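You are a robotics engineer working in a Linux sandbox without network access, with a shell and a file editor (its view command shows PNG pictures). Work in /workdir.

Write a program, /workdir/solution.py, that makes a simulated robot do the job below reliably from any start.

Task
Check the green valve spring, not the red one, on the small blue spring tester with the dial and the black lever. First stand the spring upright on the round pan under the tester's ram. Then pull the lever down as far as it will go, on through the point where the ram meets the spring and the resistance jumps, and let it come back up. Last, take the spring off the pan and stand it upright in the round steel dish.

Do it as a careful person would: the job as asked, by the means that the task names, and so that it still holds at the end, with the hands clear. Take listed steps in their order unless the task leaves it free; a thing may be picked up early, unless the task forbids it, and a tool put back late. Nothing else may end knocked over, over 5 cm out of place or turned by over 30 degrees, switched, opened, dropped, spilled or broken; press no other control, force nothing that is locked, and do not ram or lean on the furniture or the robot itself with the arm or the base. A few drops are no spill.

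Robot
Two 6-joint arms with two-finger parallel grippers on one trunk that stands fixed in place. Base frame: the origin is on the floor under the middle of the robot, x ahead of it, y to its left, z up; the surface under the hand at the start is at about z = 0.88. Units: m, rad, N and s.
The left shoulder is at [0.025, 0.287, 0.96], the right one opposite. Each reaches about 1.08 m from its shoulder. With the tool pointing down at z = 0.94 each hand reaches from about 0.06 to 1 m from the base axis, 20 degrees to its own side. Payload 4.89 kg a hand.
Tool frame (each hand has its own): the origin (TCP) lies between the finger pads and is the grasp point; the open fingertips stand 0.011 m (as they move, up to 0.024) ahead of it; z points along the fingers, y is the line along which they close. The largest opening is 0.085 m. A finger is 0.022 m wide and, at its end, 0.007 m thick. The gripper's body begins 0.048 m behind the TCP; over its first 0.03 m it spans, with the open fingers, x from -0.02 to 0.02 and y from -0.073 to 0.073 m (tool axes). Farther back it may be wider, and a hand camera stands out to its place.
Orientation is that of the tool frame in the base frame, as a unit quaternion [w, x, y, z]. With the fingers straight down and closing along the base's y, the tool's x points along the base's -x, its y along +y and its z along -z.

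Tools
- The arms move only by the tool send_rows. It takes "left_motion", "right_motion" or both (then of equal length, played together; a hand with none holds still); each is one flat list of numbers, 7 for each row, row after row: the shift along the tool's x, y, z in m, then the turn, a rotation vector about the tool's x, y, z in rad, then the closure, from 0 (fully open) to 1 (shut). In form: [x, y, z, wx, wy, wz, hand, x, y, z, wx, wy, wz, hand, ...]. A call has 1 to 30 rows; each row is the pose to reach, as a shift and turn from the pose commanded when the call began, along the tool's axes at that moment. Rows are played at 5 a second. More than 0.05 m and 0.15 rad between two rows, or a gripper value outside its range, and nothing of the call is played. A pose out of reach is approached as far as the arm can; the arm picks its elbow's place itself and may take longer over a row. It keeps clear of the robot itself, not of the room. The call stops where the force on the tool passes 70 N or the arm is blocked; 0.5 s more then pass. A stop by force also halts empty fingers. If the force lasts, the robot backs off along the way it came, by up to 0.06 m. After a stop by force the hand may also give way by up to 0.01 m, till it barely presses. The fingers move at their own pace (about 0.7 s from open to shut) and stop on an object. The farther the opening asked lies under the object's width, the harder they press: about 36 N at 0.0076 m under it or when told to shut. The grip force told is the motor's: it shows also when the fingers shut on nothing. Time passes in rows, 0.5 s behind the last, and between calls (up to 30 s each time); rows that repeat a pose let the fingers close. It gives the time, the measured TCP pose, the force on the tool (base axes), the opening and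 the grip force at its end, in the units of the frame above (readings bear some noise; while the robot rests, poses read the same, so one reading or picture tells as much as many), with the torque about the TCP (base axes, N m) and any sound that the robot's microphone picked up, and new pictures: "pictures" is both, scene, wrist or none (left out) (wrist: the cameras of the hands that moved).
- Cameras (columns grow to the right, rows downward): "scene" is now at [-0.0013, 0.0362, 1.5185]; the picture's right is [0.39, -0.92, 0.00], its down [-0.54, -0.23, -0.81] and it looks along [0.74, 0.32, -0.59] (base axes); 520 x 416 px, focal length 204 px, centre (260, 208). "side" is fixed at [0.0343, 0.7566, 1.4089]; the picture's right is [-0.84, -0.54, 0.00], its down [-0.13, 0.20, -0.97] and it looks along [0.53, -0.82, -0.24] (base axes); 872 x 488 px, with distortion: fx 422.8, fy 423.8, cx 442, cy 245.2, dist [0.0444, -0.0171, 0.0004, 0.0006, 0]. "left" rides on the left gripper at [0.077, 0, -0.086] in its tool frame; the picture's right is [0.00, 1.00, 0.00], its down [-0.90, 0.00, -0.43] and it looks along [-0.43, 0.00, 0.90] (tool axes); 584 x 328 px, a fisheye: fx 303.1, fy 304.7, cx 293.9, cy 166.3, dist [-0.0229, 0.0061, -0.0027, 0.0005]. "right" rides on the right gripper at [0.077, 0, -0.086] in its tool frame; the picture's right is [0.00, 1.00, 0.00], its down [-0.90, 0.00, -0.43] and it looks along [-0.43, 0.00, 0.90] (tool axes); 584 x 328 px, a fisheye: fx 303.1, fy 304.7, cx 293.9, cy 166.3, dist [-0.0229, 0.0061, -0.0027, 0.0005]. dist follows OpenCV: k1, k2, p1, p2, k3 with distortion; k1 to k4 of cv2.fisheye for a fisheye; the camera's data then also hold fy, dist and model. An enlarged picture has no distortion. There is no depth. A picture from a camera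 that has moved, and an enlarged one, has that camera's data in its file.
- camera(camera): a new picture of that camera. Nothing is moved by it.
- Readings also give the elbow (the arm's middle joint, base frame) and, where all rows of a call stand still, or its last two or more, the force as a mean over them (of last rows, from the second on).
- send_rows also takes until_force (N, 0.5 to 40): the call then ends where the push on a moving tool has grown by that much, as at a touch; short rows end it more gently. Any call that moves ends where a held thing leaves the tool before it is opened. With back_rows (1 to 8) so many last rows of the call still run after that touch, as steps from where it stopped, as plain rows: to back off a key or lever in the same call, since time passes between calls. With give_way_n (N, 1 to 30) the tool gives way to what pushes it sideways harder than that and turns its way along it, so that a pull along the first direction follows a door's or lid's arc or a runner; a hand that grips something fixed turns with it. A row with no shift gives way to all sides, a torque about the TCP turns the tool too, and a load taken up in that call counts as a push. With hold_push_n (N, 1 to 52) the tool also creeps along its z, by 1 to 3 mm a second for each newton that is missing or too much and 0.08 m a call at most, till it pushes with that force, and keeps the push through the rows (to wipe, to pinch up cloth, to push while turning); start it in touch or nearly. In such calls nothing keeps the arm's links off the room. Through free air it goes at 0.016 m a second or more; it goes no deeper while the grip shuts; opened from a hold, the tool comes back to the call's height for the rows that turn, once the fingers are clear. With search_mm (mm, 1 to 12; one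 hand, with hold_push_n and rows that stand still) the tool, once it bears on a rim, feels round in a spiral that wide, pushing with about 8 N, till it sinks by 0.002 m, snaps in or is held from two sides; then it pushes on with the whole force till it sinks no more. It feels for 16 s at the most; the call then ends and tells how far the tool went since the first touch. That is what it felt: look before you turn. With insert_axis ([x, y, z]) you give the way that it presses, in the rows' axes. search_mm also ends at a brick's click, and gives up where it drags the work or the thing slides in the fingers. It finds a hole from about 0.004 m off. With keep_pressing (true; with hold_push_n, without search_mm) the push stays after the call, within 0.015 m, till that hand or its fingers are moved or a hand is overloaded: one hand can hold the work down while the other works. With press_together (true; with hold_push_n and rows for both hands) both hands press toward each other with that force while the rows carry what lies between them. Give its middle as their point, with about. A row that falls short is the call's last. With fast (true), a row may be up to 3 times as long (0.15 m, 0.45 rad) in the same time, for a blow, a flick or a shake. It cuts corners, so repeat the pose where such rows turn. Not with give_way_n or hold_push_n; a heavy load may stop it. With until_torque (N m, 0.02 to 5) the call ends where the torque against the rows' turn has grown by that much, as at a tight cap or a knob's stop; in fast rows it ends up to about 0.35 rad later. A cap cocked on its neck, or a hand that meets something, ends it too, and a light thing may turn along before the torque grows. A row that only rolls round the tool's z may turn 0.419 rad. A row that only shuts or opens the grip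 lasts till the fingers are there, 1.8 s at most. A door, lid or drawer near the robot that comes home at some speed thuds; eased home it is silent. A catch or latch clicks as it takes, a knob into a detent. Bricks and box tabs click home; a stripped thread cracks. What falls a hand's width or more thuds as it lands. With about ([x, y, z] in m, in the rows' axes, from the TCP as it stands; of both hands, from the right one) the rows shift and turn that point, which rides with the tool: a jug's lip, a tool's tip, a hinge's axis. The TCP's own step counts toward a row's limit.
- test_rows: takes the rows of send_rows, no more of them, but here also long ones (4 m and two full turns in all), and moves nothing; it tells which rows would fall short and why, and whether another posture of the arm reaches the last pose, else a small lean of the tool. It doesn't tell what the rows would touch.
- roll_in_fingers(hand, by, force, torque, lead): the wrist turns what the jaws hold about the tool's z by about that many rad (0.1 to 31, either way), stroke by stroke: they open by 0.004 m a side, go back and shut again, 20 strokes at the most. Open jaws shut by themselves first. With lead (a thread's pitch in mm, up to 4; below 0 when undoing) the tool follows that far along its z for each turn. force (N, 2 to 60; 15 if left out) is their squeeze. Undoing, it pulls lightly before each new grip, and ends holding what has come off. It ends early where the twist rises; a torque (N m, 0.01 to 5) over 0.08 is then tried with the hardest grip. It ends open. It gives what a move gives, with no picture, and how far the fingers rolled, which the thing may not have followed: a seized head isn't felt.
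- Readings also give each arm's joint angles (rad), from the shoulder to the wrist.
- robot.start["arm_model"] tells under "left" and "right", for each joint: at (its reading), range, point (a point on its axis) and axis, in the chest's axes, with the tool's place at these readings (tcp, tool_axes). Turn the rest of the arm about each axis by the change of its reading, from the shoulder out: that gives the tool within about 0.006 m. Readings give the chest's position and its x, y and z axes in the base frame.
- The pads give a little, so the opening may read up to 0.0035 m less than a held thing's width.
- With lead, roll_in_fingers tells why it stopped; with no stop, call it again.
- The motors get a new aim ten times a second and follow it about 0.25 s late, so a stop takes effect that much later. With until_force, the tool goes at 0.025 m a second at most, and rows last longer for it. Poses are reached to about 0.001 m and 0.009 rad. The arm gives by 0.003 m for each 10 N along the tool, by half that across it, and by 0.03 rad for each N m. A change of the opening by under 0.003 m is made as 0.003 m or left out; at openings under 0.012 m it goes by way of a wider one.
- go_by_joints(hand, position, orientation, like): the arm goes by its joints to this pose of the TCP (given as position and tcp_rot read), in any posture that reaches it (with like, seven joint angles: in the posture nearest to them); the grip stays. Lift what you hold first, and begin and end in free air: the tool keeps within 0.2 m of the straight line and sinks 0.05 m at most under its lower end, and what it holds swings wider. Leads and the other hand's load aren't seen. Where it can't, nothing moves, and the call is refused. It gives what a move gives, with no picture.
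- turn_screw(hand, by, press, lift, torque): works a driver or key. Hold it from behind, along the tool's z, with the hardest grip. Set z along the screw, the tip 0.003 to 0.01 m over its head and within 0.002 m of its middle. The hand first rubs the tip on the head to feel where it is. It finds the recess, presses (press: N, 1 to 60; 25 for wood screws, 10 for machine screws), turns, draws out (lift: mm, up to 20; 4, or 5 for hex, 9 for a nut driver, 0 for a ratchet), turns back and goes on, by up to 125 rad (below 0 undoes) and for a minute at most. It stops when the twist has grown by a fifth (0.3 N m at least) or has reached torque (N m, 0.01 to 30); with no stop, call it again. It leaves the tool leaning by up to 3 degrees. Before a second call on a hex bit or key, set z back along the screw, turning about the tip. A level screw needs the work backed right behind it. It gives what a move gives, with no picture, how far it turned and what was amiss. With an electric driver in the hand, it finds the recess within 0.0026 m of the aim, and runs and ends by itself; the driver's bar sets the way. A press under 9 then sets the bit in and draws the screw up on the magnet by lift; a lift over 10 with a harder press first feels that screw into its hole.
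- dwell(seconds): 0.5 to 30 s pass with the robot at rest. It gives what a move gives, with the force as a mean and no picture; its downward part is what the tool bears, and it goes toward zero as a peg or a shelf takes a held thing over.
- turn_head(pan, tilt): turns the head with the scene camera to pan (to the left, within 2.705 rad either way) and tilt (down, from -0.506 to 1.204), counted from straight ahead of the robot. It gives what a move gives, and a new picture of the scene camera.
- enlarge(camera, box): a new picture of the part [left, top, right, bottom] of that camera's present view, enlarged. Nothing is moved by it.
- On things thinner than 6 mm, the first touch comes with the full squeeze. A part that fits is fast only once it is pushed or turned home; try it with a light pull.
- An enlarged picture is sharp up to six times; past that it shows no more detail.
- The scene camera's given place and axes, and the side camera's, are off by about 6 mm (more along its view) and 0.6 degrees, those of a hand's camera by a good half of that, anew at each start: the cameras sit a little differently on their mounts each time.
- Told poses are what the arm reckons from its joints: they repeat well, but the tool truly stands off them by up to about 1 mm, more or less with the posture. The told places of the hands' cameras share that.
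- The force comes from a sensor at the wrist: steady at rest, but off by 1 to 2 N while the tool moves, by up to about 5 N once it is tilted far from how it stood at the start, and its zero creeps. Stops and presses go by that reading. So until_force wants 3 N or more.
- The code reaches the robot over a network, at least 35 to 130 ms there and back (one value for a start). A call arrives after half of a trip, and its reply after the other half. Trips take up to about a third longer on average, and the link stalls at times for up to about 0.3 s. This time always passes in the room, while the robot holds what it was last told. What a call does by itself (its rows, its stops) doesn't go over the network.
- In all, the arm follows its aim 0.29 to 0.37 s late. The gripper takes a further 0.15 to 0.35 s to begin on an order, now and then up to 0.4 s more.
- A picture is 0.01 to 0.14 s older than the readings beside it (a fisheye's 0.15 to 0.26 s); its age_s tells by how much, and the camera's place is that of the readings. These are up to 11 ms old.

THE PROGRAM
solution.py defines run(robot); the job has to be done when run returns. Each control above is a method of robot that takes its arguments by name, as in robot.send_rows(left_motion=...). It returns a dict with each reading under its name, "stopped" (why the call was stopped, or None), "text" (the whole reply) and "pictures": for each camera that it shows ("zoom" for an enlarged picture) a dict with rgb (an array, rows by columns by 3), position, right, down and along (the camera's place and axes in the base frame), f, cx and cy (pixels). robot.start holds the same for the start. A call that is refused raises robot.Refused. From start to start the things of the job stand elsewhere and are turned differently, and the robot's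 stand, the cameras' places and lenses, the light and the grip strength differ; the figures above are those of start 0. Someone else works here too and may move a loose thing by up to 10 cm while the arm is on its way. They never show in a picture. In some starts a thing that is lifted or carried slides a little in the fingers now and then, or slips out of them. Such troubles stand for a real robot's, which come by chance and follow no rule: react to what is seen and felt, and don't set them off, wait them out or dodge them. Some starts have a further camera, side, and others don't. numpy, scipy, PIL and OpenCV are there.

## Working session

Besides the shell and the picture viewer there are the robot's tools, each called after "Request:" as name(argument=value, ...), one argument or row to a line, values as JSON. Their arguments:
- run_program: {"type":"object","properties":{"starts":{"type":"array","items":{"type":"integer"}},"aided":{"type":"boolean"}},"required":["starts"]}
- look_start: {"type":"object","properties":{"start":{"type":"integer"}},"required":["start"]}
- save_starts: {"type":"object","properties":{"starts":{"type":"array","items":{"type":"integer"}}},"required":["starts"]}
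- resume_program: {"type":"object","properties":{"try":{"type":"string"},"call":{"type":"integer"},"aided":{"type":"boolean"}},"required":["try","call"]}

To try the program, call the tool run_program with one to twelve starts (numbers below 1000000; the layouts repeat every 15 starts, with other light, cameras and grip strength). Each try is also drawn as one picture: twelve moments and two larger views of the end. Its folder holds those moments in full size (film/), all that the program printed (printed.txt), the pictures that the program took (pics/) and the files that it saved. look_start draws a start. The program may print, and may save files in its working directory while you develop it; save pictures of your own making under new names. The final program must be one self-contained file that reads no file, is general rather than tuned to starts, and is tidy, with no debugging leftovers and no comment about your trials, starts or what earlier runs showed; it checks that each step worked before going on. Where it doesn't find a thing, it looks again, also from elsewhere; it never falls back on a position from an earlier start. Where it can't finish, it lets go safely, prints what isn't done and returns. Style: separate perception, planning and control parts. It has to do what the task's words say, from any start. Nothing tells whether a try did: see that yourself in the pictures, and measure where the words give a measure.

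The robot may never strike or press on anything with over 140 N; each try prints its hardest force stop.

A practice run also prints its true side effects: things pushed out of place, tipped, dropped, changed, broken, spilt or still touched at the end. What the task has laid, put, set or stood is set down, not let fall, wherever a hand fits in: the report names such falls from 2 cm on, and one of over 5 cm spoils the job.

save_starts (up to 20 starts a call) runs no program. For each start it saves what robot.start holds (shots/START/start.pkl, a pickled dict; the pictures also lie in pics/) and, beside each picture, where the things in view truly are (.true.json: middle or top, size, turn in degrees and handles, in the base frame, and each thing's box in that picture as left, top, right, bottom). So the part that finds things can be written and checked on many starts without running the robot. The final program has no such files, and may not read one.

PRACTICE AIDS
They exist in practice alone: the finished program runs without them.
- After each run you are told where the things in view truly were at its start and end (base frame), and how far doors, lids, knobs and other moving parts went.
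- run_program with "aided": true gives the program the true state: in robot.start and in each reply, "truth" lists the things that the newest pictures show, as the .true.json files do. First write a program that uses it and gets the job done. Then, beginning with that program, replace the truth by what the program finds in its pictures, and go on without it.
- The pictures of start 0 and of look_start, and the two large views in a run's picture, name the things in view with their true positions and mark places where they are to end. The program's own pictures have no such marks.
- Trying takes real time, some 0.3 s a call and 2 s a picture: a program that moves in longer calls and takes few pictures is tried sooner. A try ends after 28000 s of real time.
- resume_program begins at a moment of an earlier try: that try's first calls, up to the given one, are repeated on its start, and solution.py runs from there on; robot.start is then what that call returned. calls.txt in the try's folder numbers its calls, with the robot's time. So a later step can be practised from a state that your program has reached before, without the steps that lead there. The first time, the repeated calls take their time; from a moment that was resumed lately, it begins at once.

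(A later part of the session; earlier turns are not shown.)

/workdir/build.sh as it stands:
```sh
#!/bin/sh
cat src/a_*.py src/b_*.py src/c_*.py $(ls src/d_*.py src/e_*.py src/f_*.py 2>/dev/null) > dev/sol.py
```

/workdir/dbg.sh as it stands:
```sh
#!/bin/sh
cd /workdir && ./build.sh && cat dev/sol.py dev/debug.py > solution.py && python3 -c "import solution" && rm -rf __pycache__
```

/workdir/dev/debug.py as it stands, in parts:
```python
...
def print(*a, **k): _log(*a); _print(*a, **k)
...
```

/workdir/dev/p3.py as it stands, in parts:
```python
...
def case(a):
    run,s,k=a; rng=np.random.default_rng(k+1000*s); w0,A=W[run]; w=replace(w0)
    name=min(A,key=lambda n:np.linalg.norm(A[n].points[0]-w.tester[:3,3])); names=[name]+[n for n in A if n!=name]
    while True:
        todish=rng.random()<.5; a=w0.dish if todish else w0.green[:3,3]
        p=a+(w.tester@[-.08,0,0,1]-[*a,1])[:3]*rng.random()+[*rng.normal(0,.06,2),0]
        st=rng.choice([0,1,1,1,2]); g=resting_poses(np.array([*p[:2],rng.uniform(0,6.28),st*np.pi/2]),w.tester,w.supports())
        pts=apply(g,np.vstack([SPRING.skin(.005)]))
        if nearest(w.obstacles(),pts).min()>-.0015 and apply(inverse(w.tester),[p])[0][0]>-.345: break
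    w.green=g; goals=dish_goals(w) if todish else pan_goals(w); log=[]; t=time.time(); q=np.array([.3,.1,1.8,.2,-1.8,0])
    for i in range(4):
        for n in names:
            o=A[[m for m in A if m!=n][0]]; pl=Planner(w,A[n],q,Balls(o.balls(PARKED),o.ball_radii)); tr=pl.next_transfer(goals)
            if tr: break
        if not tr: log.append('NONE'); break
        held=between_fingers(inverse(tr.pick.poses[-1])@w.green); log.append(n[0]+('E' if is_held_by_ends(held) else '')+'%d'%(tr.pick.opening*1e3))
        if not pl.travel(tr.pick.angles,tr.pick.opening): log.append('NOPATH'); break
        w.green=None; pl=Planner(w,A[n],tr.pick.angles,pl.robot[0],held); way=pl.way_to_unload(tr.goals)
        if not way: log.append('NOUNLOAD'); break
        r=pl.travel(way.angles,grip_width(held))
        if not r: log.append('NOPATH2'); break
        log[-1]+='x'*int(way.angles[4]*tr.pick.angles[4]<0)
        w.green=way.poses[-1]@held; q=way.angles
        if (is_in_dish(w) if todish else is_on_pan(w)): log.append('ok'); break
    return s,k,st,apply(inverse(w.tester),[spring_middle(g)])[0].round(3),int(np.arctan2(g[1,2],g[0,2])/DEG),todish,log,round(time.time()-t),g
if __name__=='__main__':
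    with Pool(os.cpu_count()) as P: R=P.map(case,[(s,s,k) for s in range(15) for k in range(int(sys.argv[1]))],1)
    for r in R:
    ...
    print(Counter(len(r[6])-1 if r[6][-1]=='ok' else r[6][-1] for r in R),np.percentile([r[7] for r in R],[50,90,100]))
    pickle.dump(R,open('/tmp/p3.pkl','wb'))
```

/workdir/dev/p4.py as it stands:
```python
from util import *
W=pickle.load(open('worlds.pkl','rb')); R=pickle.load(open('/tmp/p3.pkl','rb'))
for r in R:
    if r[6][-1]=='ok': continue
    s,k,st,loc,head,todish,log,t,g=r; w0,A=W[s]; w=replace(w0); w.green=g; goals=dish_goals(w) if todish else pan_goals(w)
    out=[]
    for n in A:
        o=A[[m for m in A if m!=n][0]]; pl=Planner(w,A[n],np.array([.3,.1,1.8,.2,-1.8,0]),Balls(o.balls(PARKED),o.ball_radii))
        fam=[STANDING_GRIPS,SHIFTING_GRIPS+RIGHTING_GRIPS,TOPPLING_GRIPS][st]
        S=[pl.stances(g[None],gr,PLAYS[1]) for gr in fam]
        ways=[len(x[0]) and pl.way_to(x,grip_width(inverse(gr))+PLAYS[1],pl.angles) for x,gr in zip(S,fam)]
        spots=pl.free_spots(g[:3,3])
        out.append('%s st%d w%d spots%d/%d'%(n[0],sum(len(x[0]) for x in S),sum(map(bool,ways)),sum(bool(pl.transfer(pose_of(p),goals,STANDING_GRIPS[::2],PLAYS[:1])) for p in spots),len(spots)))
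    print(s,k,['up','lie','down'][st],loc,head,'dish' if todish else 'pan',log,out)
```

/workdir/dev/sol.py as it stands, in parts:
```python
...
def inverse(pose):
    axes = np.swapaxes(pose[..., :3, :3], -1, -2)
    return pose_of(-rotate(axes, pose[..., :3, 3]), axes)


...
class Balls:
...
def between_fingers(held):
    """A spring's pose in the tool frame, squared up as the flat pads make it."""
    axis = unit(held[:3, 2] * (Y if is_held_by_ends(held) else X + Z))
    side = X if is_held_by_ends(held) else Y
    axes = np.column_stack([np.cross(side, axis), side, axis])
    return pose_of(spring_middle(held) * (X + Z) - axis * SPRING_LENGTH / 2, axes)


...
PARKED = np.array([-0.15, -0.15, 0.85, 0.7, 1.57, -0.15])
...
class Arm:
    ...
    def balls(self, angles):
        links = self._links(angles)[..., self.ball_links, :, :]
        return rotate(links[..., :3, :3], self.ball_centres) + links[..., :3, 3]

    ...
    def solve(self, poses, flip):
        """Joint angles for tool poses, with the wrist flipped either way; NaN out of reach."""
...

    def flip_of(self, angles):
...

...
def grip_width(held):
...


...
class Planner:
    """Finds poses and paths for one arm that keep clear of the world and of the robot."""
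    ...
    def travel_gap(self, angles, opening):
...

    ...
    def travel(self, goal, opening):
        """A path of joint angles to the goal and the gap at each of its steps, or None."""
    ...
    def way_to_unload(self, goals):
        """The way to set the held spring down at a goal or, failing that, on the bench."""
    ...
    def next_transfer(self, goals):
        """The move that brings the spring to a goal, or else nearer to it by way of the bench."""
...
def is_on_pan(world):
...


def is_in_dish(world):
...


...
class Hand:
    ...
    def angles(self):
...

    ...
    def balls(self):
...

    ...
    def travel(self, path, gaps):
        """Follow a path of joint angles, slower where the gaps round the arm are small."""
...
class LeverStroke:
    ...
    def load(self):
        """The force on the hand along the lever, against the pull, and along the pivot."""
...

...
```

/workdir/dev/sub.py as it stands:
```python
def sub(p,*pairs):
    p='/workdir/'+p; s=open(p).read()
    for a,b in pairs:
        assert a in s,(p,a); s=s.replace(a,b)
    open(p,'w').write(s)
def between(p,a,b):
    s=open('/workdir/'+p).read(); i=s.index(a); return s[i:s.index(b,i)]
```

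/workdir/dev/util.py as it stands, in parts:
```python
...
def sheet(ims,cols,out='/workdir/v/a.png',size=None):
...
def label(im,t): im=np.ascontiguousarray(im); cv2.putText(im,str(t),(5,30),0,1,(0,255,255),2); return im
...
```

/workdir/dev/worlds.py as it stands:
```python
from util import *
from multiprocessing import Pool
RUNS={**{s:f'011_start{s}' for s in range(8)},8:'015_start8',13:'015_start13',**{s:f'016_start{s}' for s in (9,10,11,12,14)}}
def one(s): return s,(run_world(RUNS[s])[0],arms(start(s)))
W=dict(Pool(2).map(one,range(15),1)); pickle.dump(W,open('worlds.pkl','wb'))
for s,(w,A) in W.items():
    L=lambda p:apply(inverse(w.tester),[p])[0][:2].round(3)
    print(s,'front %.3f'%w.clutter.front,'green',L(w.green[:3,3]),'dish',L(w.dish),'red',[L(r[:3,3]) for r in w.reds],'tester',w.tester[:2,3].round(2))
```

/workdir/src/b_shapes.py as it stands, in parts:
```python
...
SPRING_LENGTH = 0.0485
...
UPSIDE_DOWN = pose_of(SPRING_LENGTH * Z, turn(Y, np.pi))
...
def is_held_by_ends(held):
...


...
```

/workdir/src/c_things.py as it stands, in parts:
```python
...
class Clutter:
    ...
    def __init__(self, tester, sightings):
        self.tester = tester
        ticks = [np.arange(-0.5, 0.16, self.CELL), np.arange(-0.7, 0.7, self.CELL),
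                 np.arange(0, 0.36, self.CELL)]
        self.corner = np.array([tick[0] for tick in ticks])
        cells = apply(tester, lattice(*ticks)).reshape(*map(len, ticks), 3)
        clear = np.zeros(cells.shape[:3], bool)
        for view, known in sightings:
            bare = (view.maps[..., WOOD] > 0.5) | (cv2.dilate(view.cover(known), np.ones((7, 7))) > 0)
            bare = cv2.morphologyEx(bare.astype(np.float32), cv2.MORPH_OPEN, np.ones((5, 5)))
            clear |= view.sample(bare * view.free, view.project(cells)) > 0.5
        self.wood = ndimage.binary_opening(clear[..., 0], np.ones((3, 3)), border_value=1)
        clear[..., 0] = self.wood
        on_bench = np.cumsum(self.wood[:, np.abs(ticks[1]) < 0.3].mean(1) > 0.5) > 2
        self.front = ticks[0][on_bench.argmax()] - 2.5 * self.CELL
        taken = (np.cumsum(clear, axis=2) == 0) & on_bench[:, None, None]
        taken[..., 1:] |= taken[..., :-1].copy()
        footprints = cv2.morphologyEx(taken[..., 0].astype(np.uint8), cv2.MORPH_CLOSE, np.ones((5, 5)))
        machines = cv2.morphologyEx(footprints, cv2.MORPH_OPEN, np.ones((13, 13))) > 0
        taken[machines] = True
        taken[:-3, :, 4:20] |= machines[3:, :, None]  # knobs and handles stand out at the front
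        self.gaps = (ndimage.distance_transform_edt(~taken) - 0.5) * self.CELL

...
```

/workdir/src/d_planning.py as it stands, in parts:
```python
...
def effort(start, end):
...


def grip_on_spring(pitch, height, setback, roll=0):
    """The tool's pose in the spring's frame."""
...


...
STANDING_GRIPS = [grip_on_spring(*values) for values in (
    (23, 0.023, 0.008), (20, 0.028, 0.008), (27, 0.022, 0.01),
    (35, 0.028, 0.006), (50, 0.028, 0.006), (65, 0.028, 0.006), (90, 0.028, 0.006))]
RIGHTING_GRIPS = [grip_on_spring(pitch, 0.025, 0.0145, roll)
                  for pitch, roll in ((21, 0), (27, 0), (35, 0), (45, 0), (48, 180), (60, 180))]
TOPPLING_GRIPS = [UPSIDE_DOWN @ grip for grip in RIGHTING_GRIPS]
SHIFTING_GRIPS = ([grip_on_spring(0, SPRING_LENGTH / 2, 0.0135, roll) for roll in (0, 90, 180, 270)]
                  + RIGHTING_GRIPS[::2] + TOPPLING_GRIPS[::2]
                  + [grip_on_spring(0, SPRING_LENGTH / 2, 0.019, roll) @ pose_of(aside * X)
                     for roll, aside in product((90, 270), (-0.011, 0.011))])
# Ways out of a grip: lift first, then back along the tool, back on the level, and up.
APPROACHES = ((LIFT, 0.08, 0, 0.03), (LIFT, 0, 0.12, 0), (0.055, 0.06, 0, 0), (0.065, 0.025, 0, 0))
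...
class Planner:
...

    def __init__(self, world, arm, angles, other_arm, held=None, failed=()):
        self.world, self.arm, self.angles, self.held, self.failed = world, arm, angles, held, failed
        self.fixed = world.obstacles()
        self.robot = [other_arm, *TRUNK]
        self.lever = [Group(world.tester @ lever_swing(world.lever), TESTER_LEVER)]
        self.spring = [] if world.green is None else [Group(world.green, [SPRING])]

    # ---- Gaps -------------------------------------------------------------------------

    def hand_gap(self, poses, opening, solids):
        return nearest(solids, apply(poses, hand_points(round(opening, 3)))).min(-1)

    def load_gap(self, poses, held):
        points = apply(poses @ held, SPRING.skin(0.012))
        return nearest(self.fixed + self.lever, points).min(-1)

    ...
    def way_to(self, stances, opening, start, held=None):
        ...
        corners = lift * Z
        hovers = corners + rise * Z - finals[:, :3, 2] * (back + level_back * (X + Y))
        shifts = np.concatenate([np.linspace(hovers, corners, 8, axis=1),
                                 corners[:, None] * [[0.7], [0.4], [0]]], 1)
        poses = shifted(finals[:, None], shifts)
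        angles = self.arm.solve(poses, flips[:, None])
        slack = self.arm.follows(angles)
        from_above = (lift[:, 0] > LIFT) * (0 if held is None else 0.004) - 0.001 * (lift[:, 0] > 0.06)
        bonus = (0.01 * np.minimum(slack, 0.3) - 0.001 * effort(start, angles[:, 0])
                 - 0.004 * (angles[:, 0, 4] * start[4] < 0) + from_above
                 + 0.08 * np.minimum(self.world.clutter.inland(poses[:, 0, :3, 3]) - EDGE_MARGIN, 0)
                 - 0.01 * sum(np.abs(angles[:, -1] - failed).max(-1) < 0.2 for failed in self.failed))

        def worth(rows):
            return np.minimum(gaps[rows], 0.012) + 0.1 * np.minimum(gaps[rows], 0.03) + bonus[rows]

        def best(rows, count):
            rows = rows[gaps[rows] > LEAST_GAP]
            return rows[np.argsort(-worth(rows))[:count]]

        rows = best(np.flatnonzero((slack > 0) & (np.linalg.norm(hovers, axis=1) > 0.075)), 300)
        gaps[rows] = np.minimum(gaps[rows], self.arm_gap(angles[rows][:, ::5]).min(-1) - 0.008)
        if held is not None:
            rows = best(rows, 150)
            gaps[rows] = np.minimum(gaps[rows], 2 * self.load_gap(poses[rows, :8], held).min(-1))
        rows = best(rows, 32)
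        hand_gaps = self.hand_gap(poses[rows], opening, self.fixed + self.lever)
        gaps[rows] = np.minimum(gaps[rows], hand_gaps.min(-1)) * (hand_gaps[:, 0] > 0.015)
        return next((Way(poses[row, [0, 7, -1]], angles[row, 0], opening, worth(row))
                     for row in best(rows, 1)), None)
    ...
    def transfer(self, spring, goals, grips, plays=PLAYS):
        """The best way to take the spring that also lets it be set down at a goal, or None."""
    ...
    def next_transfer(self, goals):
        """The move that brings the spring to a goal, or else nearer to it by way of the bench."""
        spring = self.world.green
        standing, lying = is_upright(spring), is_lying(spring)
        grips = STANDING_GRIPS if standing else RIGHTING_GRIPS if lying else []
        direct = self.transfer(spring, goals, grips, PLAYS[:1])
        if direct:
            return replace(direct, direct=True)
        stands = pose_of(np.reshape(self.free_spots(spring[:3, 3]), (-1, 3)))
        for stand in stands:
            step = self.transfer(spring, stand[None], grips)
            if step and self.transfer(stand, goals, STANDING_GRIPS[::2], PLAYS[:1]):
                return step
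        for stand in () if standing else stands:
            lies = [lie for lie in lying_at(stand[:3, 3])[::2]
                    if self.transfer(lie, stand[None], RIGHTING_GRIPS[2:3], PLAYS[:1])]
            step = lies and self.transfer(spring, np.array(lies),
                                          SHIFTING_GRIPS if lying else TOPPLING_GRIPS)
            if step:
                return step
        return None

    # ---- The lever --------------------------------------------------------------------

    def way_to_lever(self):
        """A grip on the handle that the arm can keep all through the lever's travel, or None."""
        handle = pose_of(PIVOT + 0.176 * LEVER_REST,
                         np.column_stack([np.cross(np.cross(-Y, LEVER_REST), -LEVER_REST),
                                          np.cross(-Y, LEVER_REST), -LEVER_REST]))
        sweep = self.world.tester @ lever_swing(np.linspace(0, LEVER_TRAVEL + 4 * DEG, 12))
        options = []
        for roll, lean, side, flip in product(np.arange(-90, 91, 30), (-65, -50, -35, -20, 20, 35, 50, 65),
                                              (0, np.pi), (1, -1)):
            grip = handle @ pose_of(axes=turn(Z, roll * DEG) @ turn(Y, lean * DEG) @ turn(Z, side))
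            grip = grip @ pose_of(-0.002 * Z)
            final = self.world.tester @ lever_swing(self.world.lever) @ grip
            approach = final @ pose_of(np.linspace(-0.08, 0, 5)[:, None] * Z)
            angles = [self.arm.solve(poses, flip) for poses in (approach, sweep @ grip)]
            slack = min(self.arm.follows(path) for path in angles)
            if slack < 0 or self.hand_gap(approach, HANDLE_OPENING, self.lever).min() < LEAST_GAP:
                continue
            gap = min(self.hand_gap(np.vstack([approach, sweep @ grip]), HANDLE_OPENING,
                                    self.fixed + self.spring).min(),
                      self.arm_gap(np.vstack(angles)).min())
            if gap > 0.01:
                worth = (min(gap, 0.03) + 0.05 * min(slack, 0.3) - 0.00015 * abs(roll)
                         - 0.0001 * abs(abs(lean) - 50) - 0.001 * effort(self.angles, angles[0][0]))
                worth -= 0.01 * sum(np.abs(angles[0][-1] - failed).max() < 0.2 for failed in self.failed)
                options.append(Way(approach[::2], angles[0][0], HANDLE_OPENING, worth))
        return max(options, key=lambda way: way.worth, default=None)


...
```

View /workdir/v/a.png

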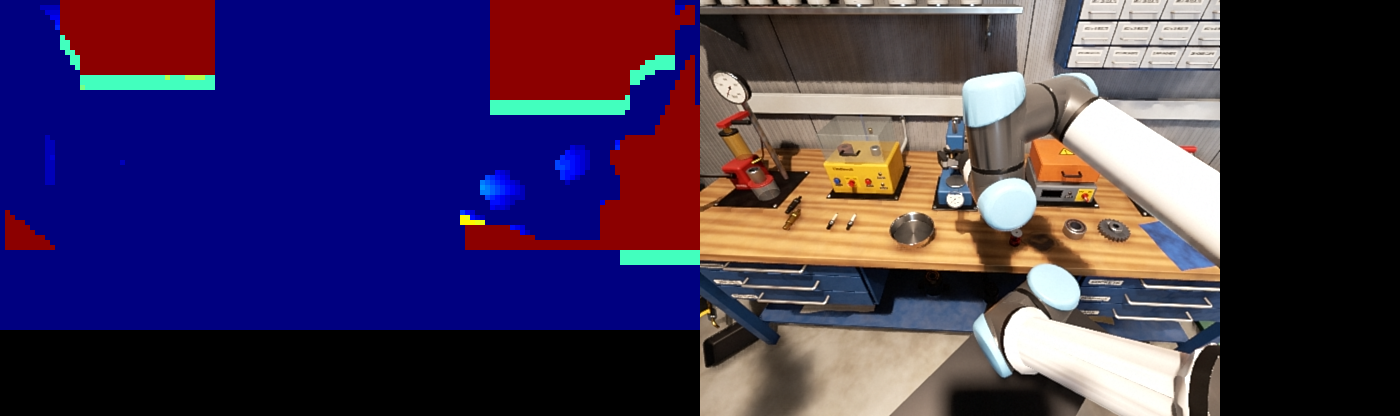

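```bash
cd /workdir && python3 - <<'E'
import sys; sys.path.insert(0,'dev')
from sub import *
sub('src/c_things.py',
('''        taken[..., 1:] |= taken[..., :-1].copy()
''','''        breadth = ndimage.maximum_filter(ndimage.distance_transform_edt(taken[..., 0]), 5) * self.CELL
        taken &= ticks[2] < 4 * breadth[..., None]  # nothing tall stands on a sliver
        taken[..., 1:] |= taken[..., :-1].copy()
'''))
E
./build.sh; cd dev; sed -i "s/^RUNS=.*/RUNS={**{s:f'011_start{s}' for s in range(8)},**{s:f'015_start{s}' for s in (3,5,6,7,8,13)},**{s%15:f'016_start{s}' for s in (9,10,11,12,14,15,16,17,19)}}/" worlds.py; OMP_NUM_THREADS=1 python3 worlds.py >/dev/null; python3 - <<'E'
from util import *
W=pickle.load(open('worlds.pkl','rb'))
sheet([label(cv2.resize(cv2.applyColorMap(((W[s][0].clutter.gaps<0).sum(2)*7).astype(np.uint8),cv2.COLORMAP_JET)[::-1,::-1],None,fx=3,fy=3,interpolation=0),s) for s in range(15)],3)
E
```

```text
(no output)
```

View /workdir/v/a.png

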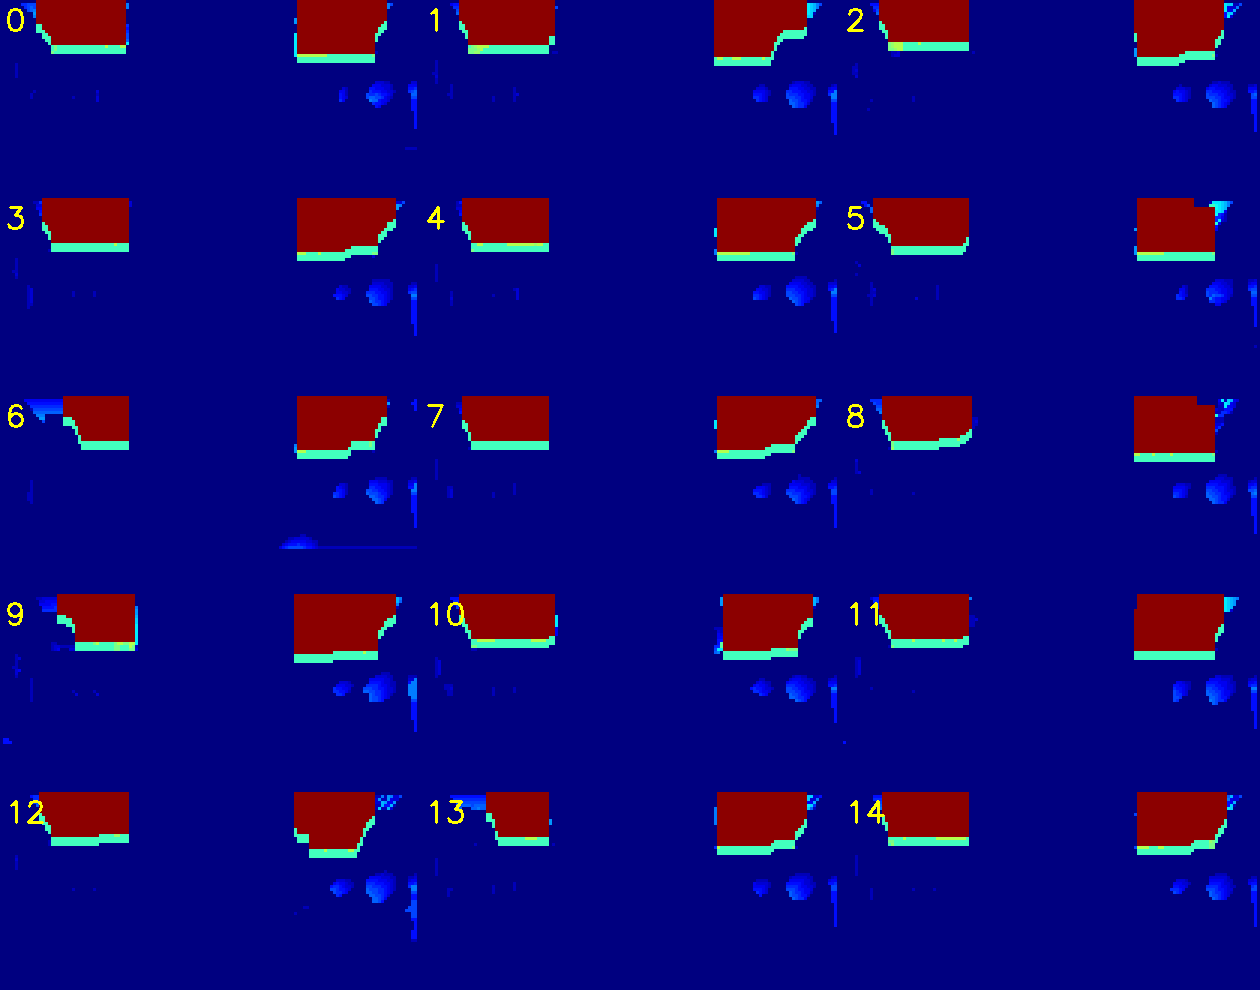

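```bash
cd /workdir && python3 - <<'E'
import sys; sys.path.insert(0,'dev')
from sub import *
sub('src/d_planning.py',
('''            if step:
                return step
        return None

    # ---- The lever''','''            if step:
                return step
        if not (standing or lying):
            return self.transfer(spring, stands[:1] @ UPSIDE_DOWN, UPSIDE_DOWN @ STANDING_GRIPS)
        return None

    # ---- The lever'''))
E
./build.sh; cd dev; time OMP_NUM_THREADS=1 python3 p3.py 12 >/tmp/p3.txt 2>&1; tail -1 /tmp/p3.txt; python3 p4.py
```

```text
Counter({2: 77, 1: 75, 'NONE': 11, 3: 7, 'NOPATH2': 7, 'NOPATH': 3}) [ 4.   9.1 16. ]
Still running in the background as job /tmp/bash_jobs.1000/c01087353844 (pid 6159).
real	7m4.054s
user	13m36.057s
sys	0m20.416s
```

```bash
tail -n +2 /tmp/bash_jobs.1000/c01087353844/stdout | sed "s/ spots[0-9/]*//g; s/'//g"
```

```text
0 5 down [-0.104 -0.004  0.024] 137 pan [NONE] [l st0 w0, r st0 w0]
1 8 lie [0.041 0.131 0.018] -56 dish [NONE] [l st18 w0, r st6 w0]
3 2 up [-0.077 -0.054  0.029] 0 pan [NONE] [l st0 w0, r st0 w0]
4 8 lie [-0.129  0.004  0.032] 35 dish [NONE] [l st0 w0, r st0 w0]
5 2 lie [-0.125  0.16   0.032] 165 dish [NONE] [l st0 w0, r st0 w0]
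6 1 lie [-0.07  -0.167  0.018] 73 pan [r56, NOPATH2] [l st0 w0, r st103 w11]
6 2 lie [-0.12  -0.024  0.018] -60 pan [r56, r56, NOPATH] [l st1 w0, r st34 w9]
6 5 lie [-0.029 -0.251  0.018] 131 pan [rE70, r56, NOPATH2] [l st0 w0, r st31 w3]
6 6 lie [-0.176 -0.026  0.018] 53 pan [r56, NOPATH2] [l st29 w5, r st65 w17]
6 7 lie [-0.139 -0.03   0.018] 33 pan [r56, NOPATH2] [l st9 w0, r st94 w11]
6 8 down [-0.169 -0.212  0.024] 55 pan [r56, r56, NOPATH] [l st0 w0, r st107 w6]
6 9 down [-0.001 -0.125  0.024] 144 pan [r56, r56, r56, NOPATH2] [l st0 w0, r st100 w6]
6 11 lie [-0.119 -0.065  0.018] -112 pan [rE70, r56, NOPATH] [l st1 w1, r st78 w8]
7 1 down [0.029 0.054 0.094] 130 pan [NONE] [l st34 w1, r st6 w0]
10 4 down [-0.057 -0.1    0.024] 85 pan [r56, NOPATH2] [l st10 w3, r st81 w4]
10 9 lie [0.028 0.061 0.088] 159 pan [NONE] [l st14 w0, r st0 w0]
11 10 down [0.041 0.045 0.094] -132 pan [NONE] [l st22 w0, r st0 w0]
12 6 lie [-0.084 -0.36   0.018] 129 pan [NONE] [l st0 w0, r st0 w0]
13 1 up [-0.245  0.227  0.038] 0 dish [NONE] [l st0 w0, r st0 w0]
14 3 down [-0.027  0.083  0.029] 101 dish [NONE] [l st3 w0, r st1 w0]
14 8 lie [-0.222  0.199  0.032] 94 dish [r56, NOPATH2] [l st126 w18, r st81 w14]
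```

```bash
cd /workdir/dev && python3 - <<'E'
s=open('p3.py').read()
s=s.replace("log.append('NOPATH'); break","log.append('NOPATH'); pickle.dump((pl,tr.pick.angles,tr.pick.opening),open(f'/tmp/np_{s}_{k}.pkl','wb')); break")
s=s.replace("log.append('NOPATH2'); break","log.append('NOPATH2'); pickle.dump((pl,way.angles,grip_width(held)),open(f'/tmp/np_{s}_{k}.pkl','wb')); break")
s=s.replace("[(s,s,k) for s in range(15) for k in range(int(sys.argv[1]))]","[(s,s,k) for s in range(15) for k in range(int(sys.argv[1]))] if sys.argv[1].isdigit() else [(s,s,k) for s,k in eval(sys.argv[1])]").replace("open('/tmp/p3.pkl','wb')","open('/tmp/p3.pkl' if sys.argv[1].isdigit() else '/tmp/p3b.pkl','wb')")
open('p3.py','w').write(s)
E
OMP_NUM_THREADS=1 python3 p3.py "[(6,1),(6,2),(6,5),(6,6),(6,7),(6,8),(6,9),(6,11),(10,4),(14,8)]" | tail -1; cat > p6.py <<'E'
from util import *
for f in sorted(glob.glob('/tmp/np_*.pkl')):
    pl,goal,op=pickle.load(open(f,'rb')); e=np.array([pl.angles,goal]); t=time.time(); r=pl.travel(goal,op)
    print(f[8:-4],pl.angles.round(1),goal.round(1),pl.travel_gap(e,op).round(3),r and (len(r[0]),r[1].min().round(3)),'%.0fs'%(time.time()-t))
print(pl.arm.limits)
E
python3 p6.py
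```

```text
Counter({'NOPATH2': 7, 'NOPATH': 3}) [ 8.5 13.3 16. ]
10_4 [ 0.   0.4  1.5 -0.7 -1.2  2.7] [ 0.6  1.1  0.4  0.6  1.9 -0.3] [0.06 0.02] None 4s
14_8 [0.8 0.9 0.5 1.1 1.9 2.4] [0.3 0.5 1.5 1.6 0.5 1.1] [0.023 0.023] None 5s
6_1 [-0.4 -0.2  2.2  2.1  2.2  1.4] [-1.4 -0.3  2.2  1.1  1.   0.4] [0.033 0.051] None 7s
6_11 [-0.7 -0.3  2.1 -1.  -1.5 -0.2] [-1.1 -0.5  2.2  1.5  1.2 -2.2] [0.038 0.016] None 2s
6_2 [-0.3 -0.3  2.2  1.7  1.9  1.8] [-1.1 -0.5  2.2  1.5  1.2 -2.2] [0.05  0.016] None 3s
6_5 [-0.4 -0.7  2.4  2.1  1.8  0.6] [-1.4 -0.3  2.6  1.9  0.4  1.3] [0.048 0.029] None 6s
6_6 [-0.2 -0.1  2.   1.7  1.9  2. ] [-1.4 -0.3  2.6  1.9  0.4  1.3] [0.041 0.029] None 9s
6_7 [-0.3 -0.   1.9  1.7  1.9  2.3] [-1.4 -0.3  2.6  1.9  0.4  1.3] [0.015 0.029] None 9s
6_8 [-0.3 -0.3  2.2  1.7  1.9  1.8] [-1.1 -0.5  2.2  1.5  1.2 -2.2] [0.05  0.016] None 3s
6_9 [-1.4 -0.2  2.3  1.1  1.   0.3] [-0.   0.2  2.5  3.5  2.4 -2.6] [0.029 0.021] None 11s
[[-2.9671 -1.6581  0.0349 -1.1519 -2.9671 -3.0543]
 [ 2.9671  1.9548  2.8623  4.7648  2.9671  3.0543]]
```

```bash
cd /workdir/dev && python3 - <<'E'
s=open('p3.py').read()
a=s.index("    for i in range(4):"); b=s.index("    return s,k,st")
s=s[:a]+'''    failed={n:[] for n in A}; held=None
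    def fail(n,way): failed[n].append(A[n].solve(way.poses[-1],A[n].flip_of(way.angles)))
    for i in range(12):
        if held is None:
            for n in names:
                o=A[[m for m in A if m!=n][0]]; pl=Planner(w,A[n],q,Balls(o.balls(PARKED),o.ball_radii),None,failed[n]); tr=pl.next_transfer(goals)
                if tr: break
            if not tr: log.append('NONE'); break
            if not pl.travel(tr.pick.angles,tr.pick.opening): log.append('np'); fail(n,tr.pick); continue
            held=between_fingers(inverse(tr.pick.poses[-1])@w.green); log.append(n[0]+('E' if is_held_by_ends(held) else '')+'%d'%(tr.pick.opening*1e3))
            w.green=None; q=tr.pick.angles; tg=tr.goals
        pl=Planner(w,A[n],q,pl.robot[0],held,failed[n]); way=pl.way_to_unload(tg)
        if not way: log.append('NOUNLOAD'); break
        if not pl.travel(way.angles,grip_width(held)): log.append('np2'); fail(n,way); tg=goals; continue
        log[-1]+='x'*int(way.angles[4]*q[4]<0)
        w.green=way.poses[-1]@held; q=way.angles; held=None
        if (is_in_dish(w) if todish else is_on_pan(w)): log.append('ok'); break
'''+s[b:]
open('p3.py','w').write(s)
E
OMP_NUM_THREADS=1 timeout 560 python3 p3.py "[(6,1),(6,2),(6,5),(6,6),(6,7),(6,8),(6,9),(6,11),(10,4),(14,8)]" v | sed "s/'//g"
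```

```text
6 1 1 [-0.07  -0.167  0.018] 73 False [r56, np2, r56, np2x, ok] 24
6 2 1 [-0.12  -0.024  0.018] -60 False [r56, np, np, np, np, np, np, np, np, np, np, np] 43
6 5 1 [-0.029 -0.251  0.018] 131 False [rE70, r56, np2x, ok] 14
6 6 1 [-0.176 -0.026  0.018] 53 False [r56, np2x, ok] 11
6 7 1 [-0.139 -0.03   0.018] 33 False [r56, np2x, ok] 11
6 8 2 [-0.169 -0.212  0.024] 55 False [r56, np, np, np, np, np, np, np, np, np, np, np] 46
6 9 2 [-0.001 -0.125  0.024] 144 False [r56, r56, r56, np2x, ok] 17
6 11 1 [-0.119 -0.065  0.018] -112 False [rE70, np, np, np, np, np, np, np, np, np, np, np] 34
10 4 2 [-0.057 -0.1    0.024] 85 False [r56, np2, rE70, r56, ok] 13
14 8 1 [-0.222  0.199  0.032] 94 True [r56, np2, ok] 8
Counter({4: 3, np: 3, 2: 3, 3: 1}) [15.5 43.3 46. ]
```

```bash
cd /workdir && python3 - <<'E'
import sys; sys.path.insert(0,'dev')
from sub import *
sub('src/d_planning.py',
('''                  + RIGHTING_GRIPS[::2] + TOPPLING_GRIPS[::2]
''','''                  + RIGHTING_GRIPS[::2] + TOPPLING_GRIPS[::2]
                  + [grip_on_spring(0, height, 0.0155, roll)
                     for height, roll in product((0.008, SPRING_LENGTH - 0.008), (0, 180))]
'''),
('''        bonus = (0.01 * np.minimum(slack, 0.3) - 0.001 * effort(start, angles[:, 0])
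''','''        failures = self.failures(angles[:, -1])
        bonus = (0.01 * np.minimum(slack, 0.3) - 0.001 * effort(start, angles[:, 0]) - 0.01 * failures
'''),
('''EDGE_MARGIN, 0)
                 - 0.01 * sum(np.abs(angles[:, -1] - failed).max(-1) < 0.2 for failed in self.failed))
''','''EDGE_MARGIN, 0))
'''),
('''        rows = best(np.flatnonzero((slack > 0) & (np.linalg.norm(hovers, axis=1) > 0.075)), 300)
''','''        usable = (slack > 0) & (np.linalg.norm(hovers, axis=1) > 0.075) & (failures < 2)
        rows = best(np.flatnonzero(usable), 300)
'''),
('''                worth -= 0.01 * sum(np.abs(angles[0][-1] - failed).max() < 0.2 for failed in self.failed)
''','''                worth -= 0.01 * self.failures(angles[0][-1])
'''),
('''    # ---- Gaps ---''','''    def failures(self, angles):
        """How often a way to about these postures has gone wrong."""
        return sum(np.abs(angles - failed).max(-1) < 0.2 for failed in self.failed)

    # ---- Gaps ---'''))
s=open('dev/p3.py').read()
s=s.replace("        st=rng.choice([0,1,1,1,2]); g=","        st=rng.choice([0,1,1,1,2])\n        if k>=100: st=1; todish=True; p=w0.dish+[*rng.uniform(-.05,.05,2),0]\n        if k>=100 and np.linalg.norm(p-w0.dish)<.025: continue\n        g=")
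open('dev/p3.py','w').write(s)
E
./build.sh; cd dev; OMP_NUM_THREADS=1 timeout 570 python3 p3.py "[(6,2),(6,8),(6,11),(4,8),(5,2)]+[(s,100+k) for s in (0,2,4,6,9,11) for k in range(6)]" v | sed "s/'//g; s/ True//; s/ 0.032\]/]/"
```

```text
6 2 1 [-0.12  -0.024  0.018] -60 False [r56, np, np, r56, r56, np2x, ok] 26
6 8 2 [-0.169 -0.212  0.024] 55 False [r56, np, np, r56, r56, np2x, ok] 29
6 11 1 [-0.119 -0.065  0.018] -112 False [rE70, np, np, np, r56, r56, np2x, ok] 30
4 8 1 [-0.129  0.004 ] 35 [NONE] 12
5 2 1 [-0.125  0.16  ] 165 [NONE] 14
0 100 1 [-0.147  0.118 ] -32 [lE70, l56, ok] 7
0 101 1 [-0.127  0.076 ] 169 [l56, ok] 3
0 102 1 [-0.16   0.128 ] -156 [lE58, l56, ok] 6
0 103 1 [-0.134  0.115 ] 91 [l44, l56, ok] 5
0 104 1 [-0.131  0.113 ] 148 [lE70, l56, ok] 7
0 105 1 [-0.186  0.066 ] 117 [lE70, l56, ok] 7
2 100 1 [-0.195  0.09  ] 31 [rE58, r56, ok] 12
2 101 1 [-0.161  0.027 ] -175 [rE70, r56, ok] 7
2 102 1 [-0.132  0.066 ] -161 [r56, ok] 2
2 103 1 [-0.149  0.043 ] 10 [rE70, r56, ok] 7
2 104 1 [-0.186  0.045 ] 179 [r44, r56, ok] 7
2 105 1 [-0.179  0.037 ] -109 [r56, ok] 2
4 100 1 [-0.139  0.003 ] -116 [rE70x, r56, ok] 6
4 101 1 [-0.144  0.025 ] 130 [r44, r56, ok] 7
4 102 1 [-0.152  0.046 ] 53 [r56, r56, np2, ok] 19
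4 103 1 [-0.186  0.028 ] 15 [rE70, r56, ok] 7
4 104 1 [-0.193 -0.001 ] 80 [r44, r56, ok] 5
4 105 1 [-0.163  0.04  ] 56 [r56, r56, ok] 7
6 100 1 [-0.192  0.159 ] -150 [r44, r56, ok] 8
6 101 1 [-0.227  0.107 ] 3 [r56, ok] 3
6 102 1 [-0.208  0.109 ] -92 [r44, r56, ok] 8
6 103 1 [-0.246  0.119 ] 65 [rE70, r56, ok] 6
6 104 1 [-0.239  0.122 ] -156 [r44, r56, ok] 7
6 105 1 [-0.247  0.118 ] 164 [r56, ok] 2
9 100 1 [-0.202  0.221 ] -75 [rE70, r56, ok] 6
9 101 1 [-0.207  0.213 ] -133 [rE70, r56, ok] 6
9 102 1 [-0.213  0.252 ] 7 [NONE] 13
9 103 1 [-0.266  0.205 ] 66 [r44, r56, ok] 5
9 104 1 [-0.204  0.227 ] -160 [r56, ok] 3
9 105 1 [-0.264  0.221 ] 25 [r56, r56, ok] 6
11 100 1 [-0.209  0.213 ] -158 [r44, r56, ok] 6
11 101 1 [-0.203  0.21  ] -83 [rE58, r56, ok] 5
11 102 1 [-0.151  0.244 ] 80 [r56, r56, ok] 5
11 103 1 [-0.21   0.23  ] 164 [r56, r56, ok] 5
11 104 1 [-0.176  0.265 ] 68 [r56, r56, ok] 5
11 105 1 [-0.195  0.2   ] -4 [NONE] 14
Counter({2: 27, 1: 6, NONE: 4, 6: 2, 7: 1, 3: 1}) [ 7. 14. 30.]
```

```bash
cd /workdir && ./dbg.sh && cp -r src /tmp/src_018
```

```text
(no output)
```

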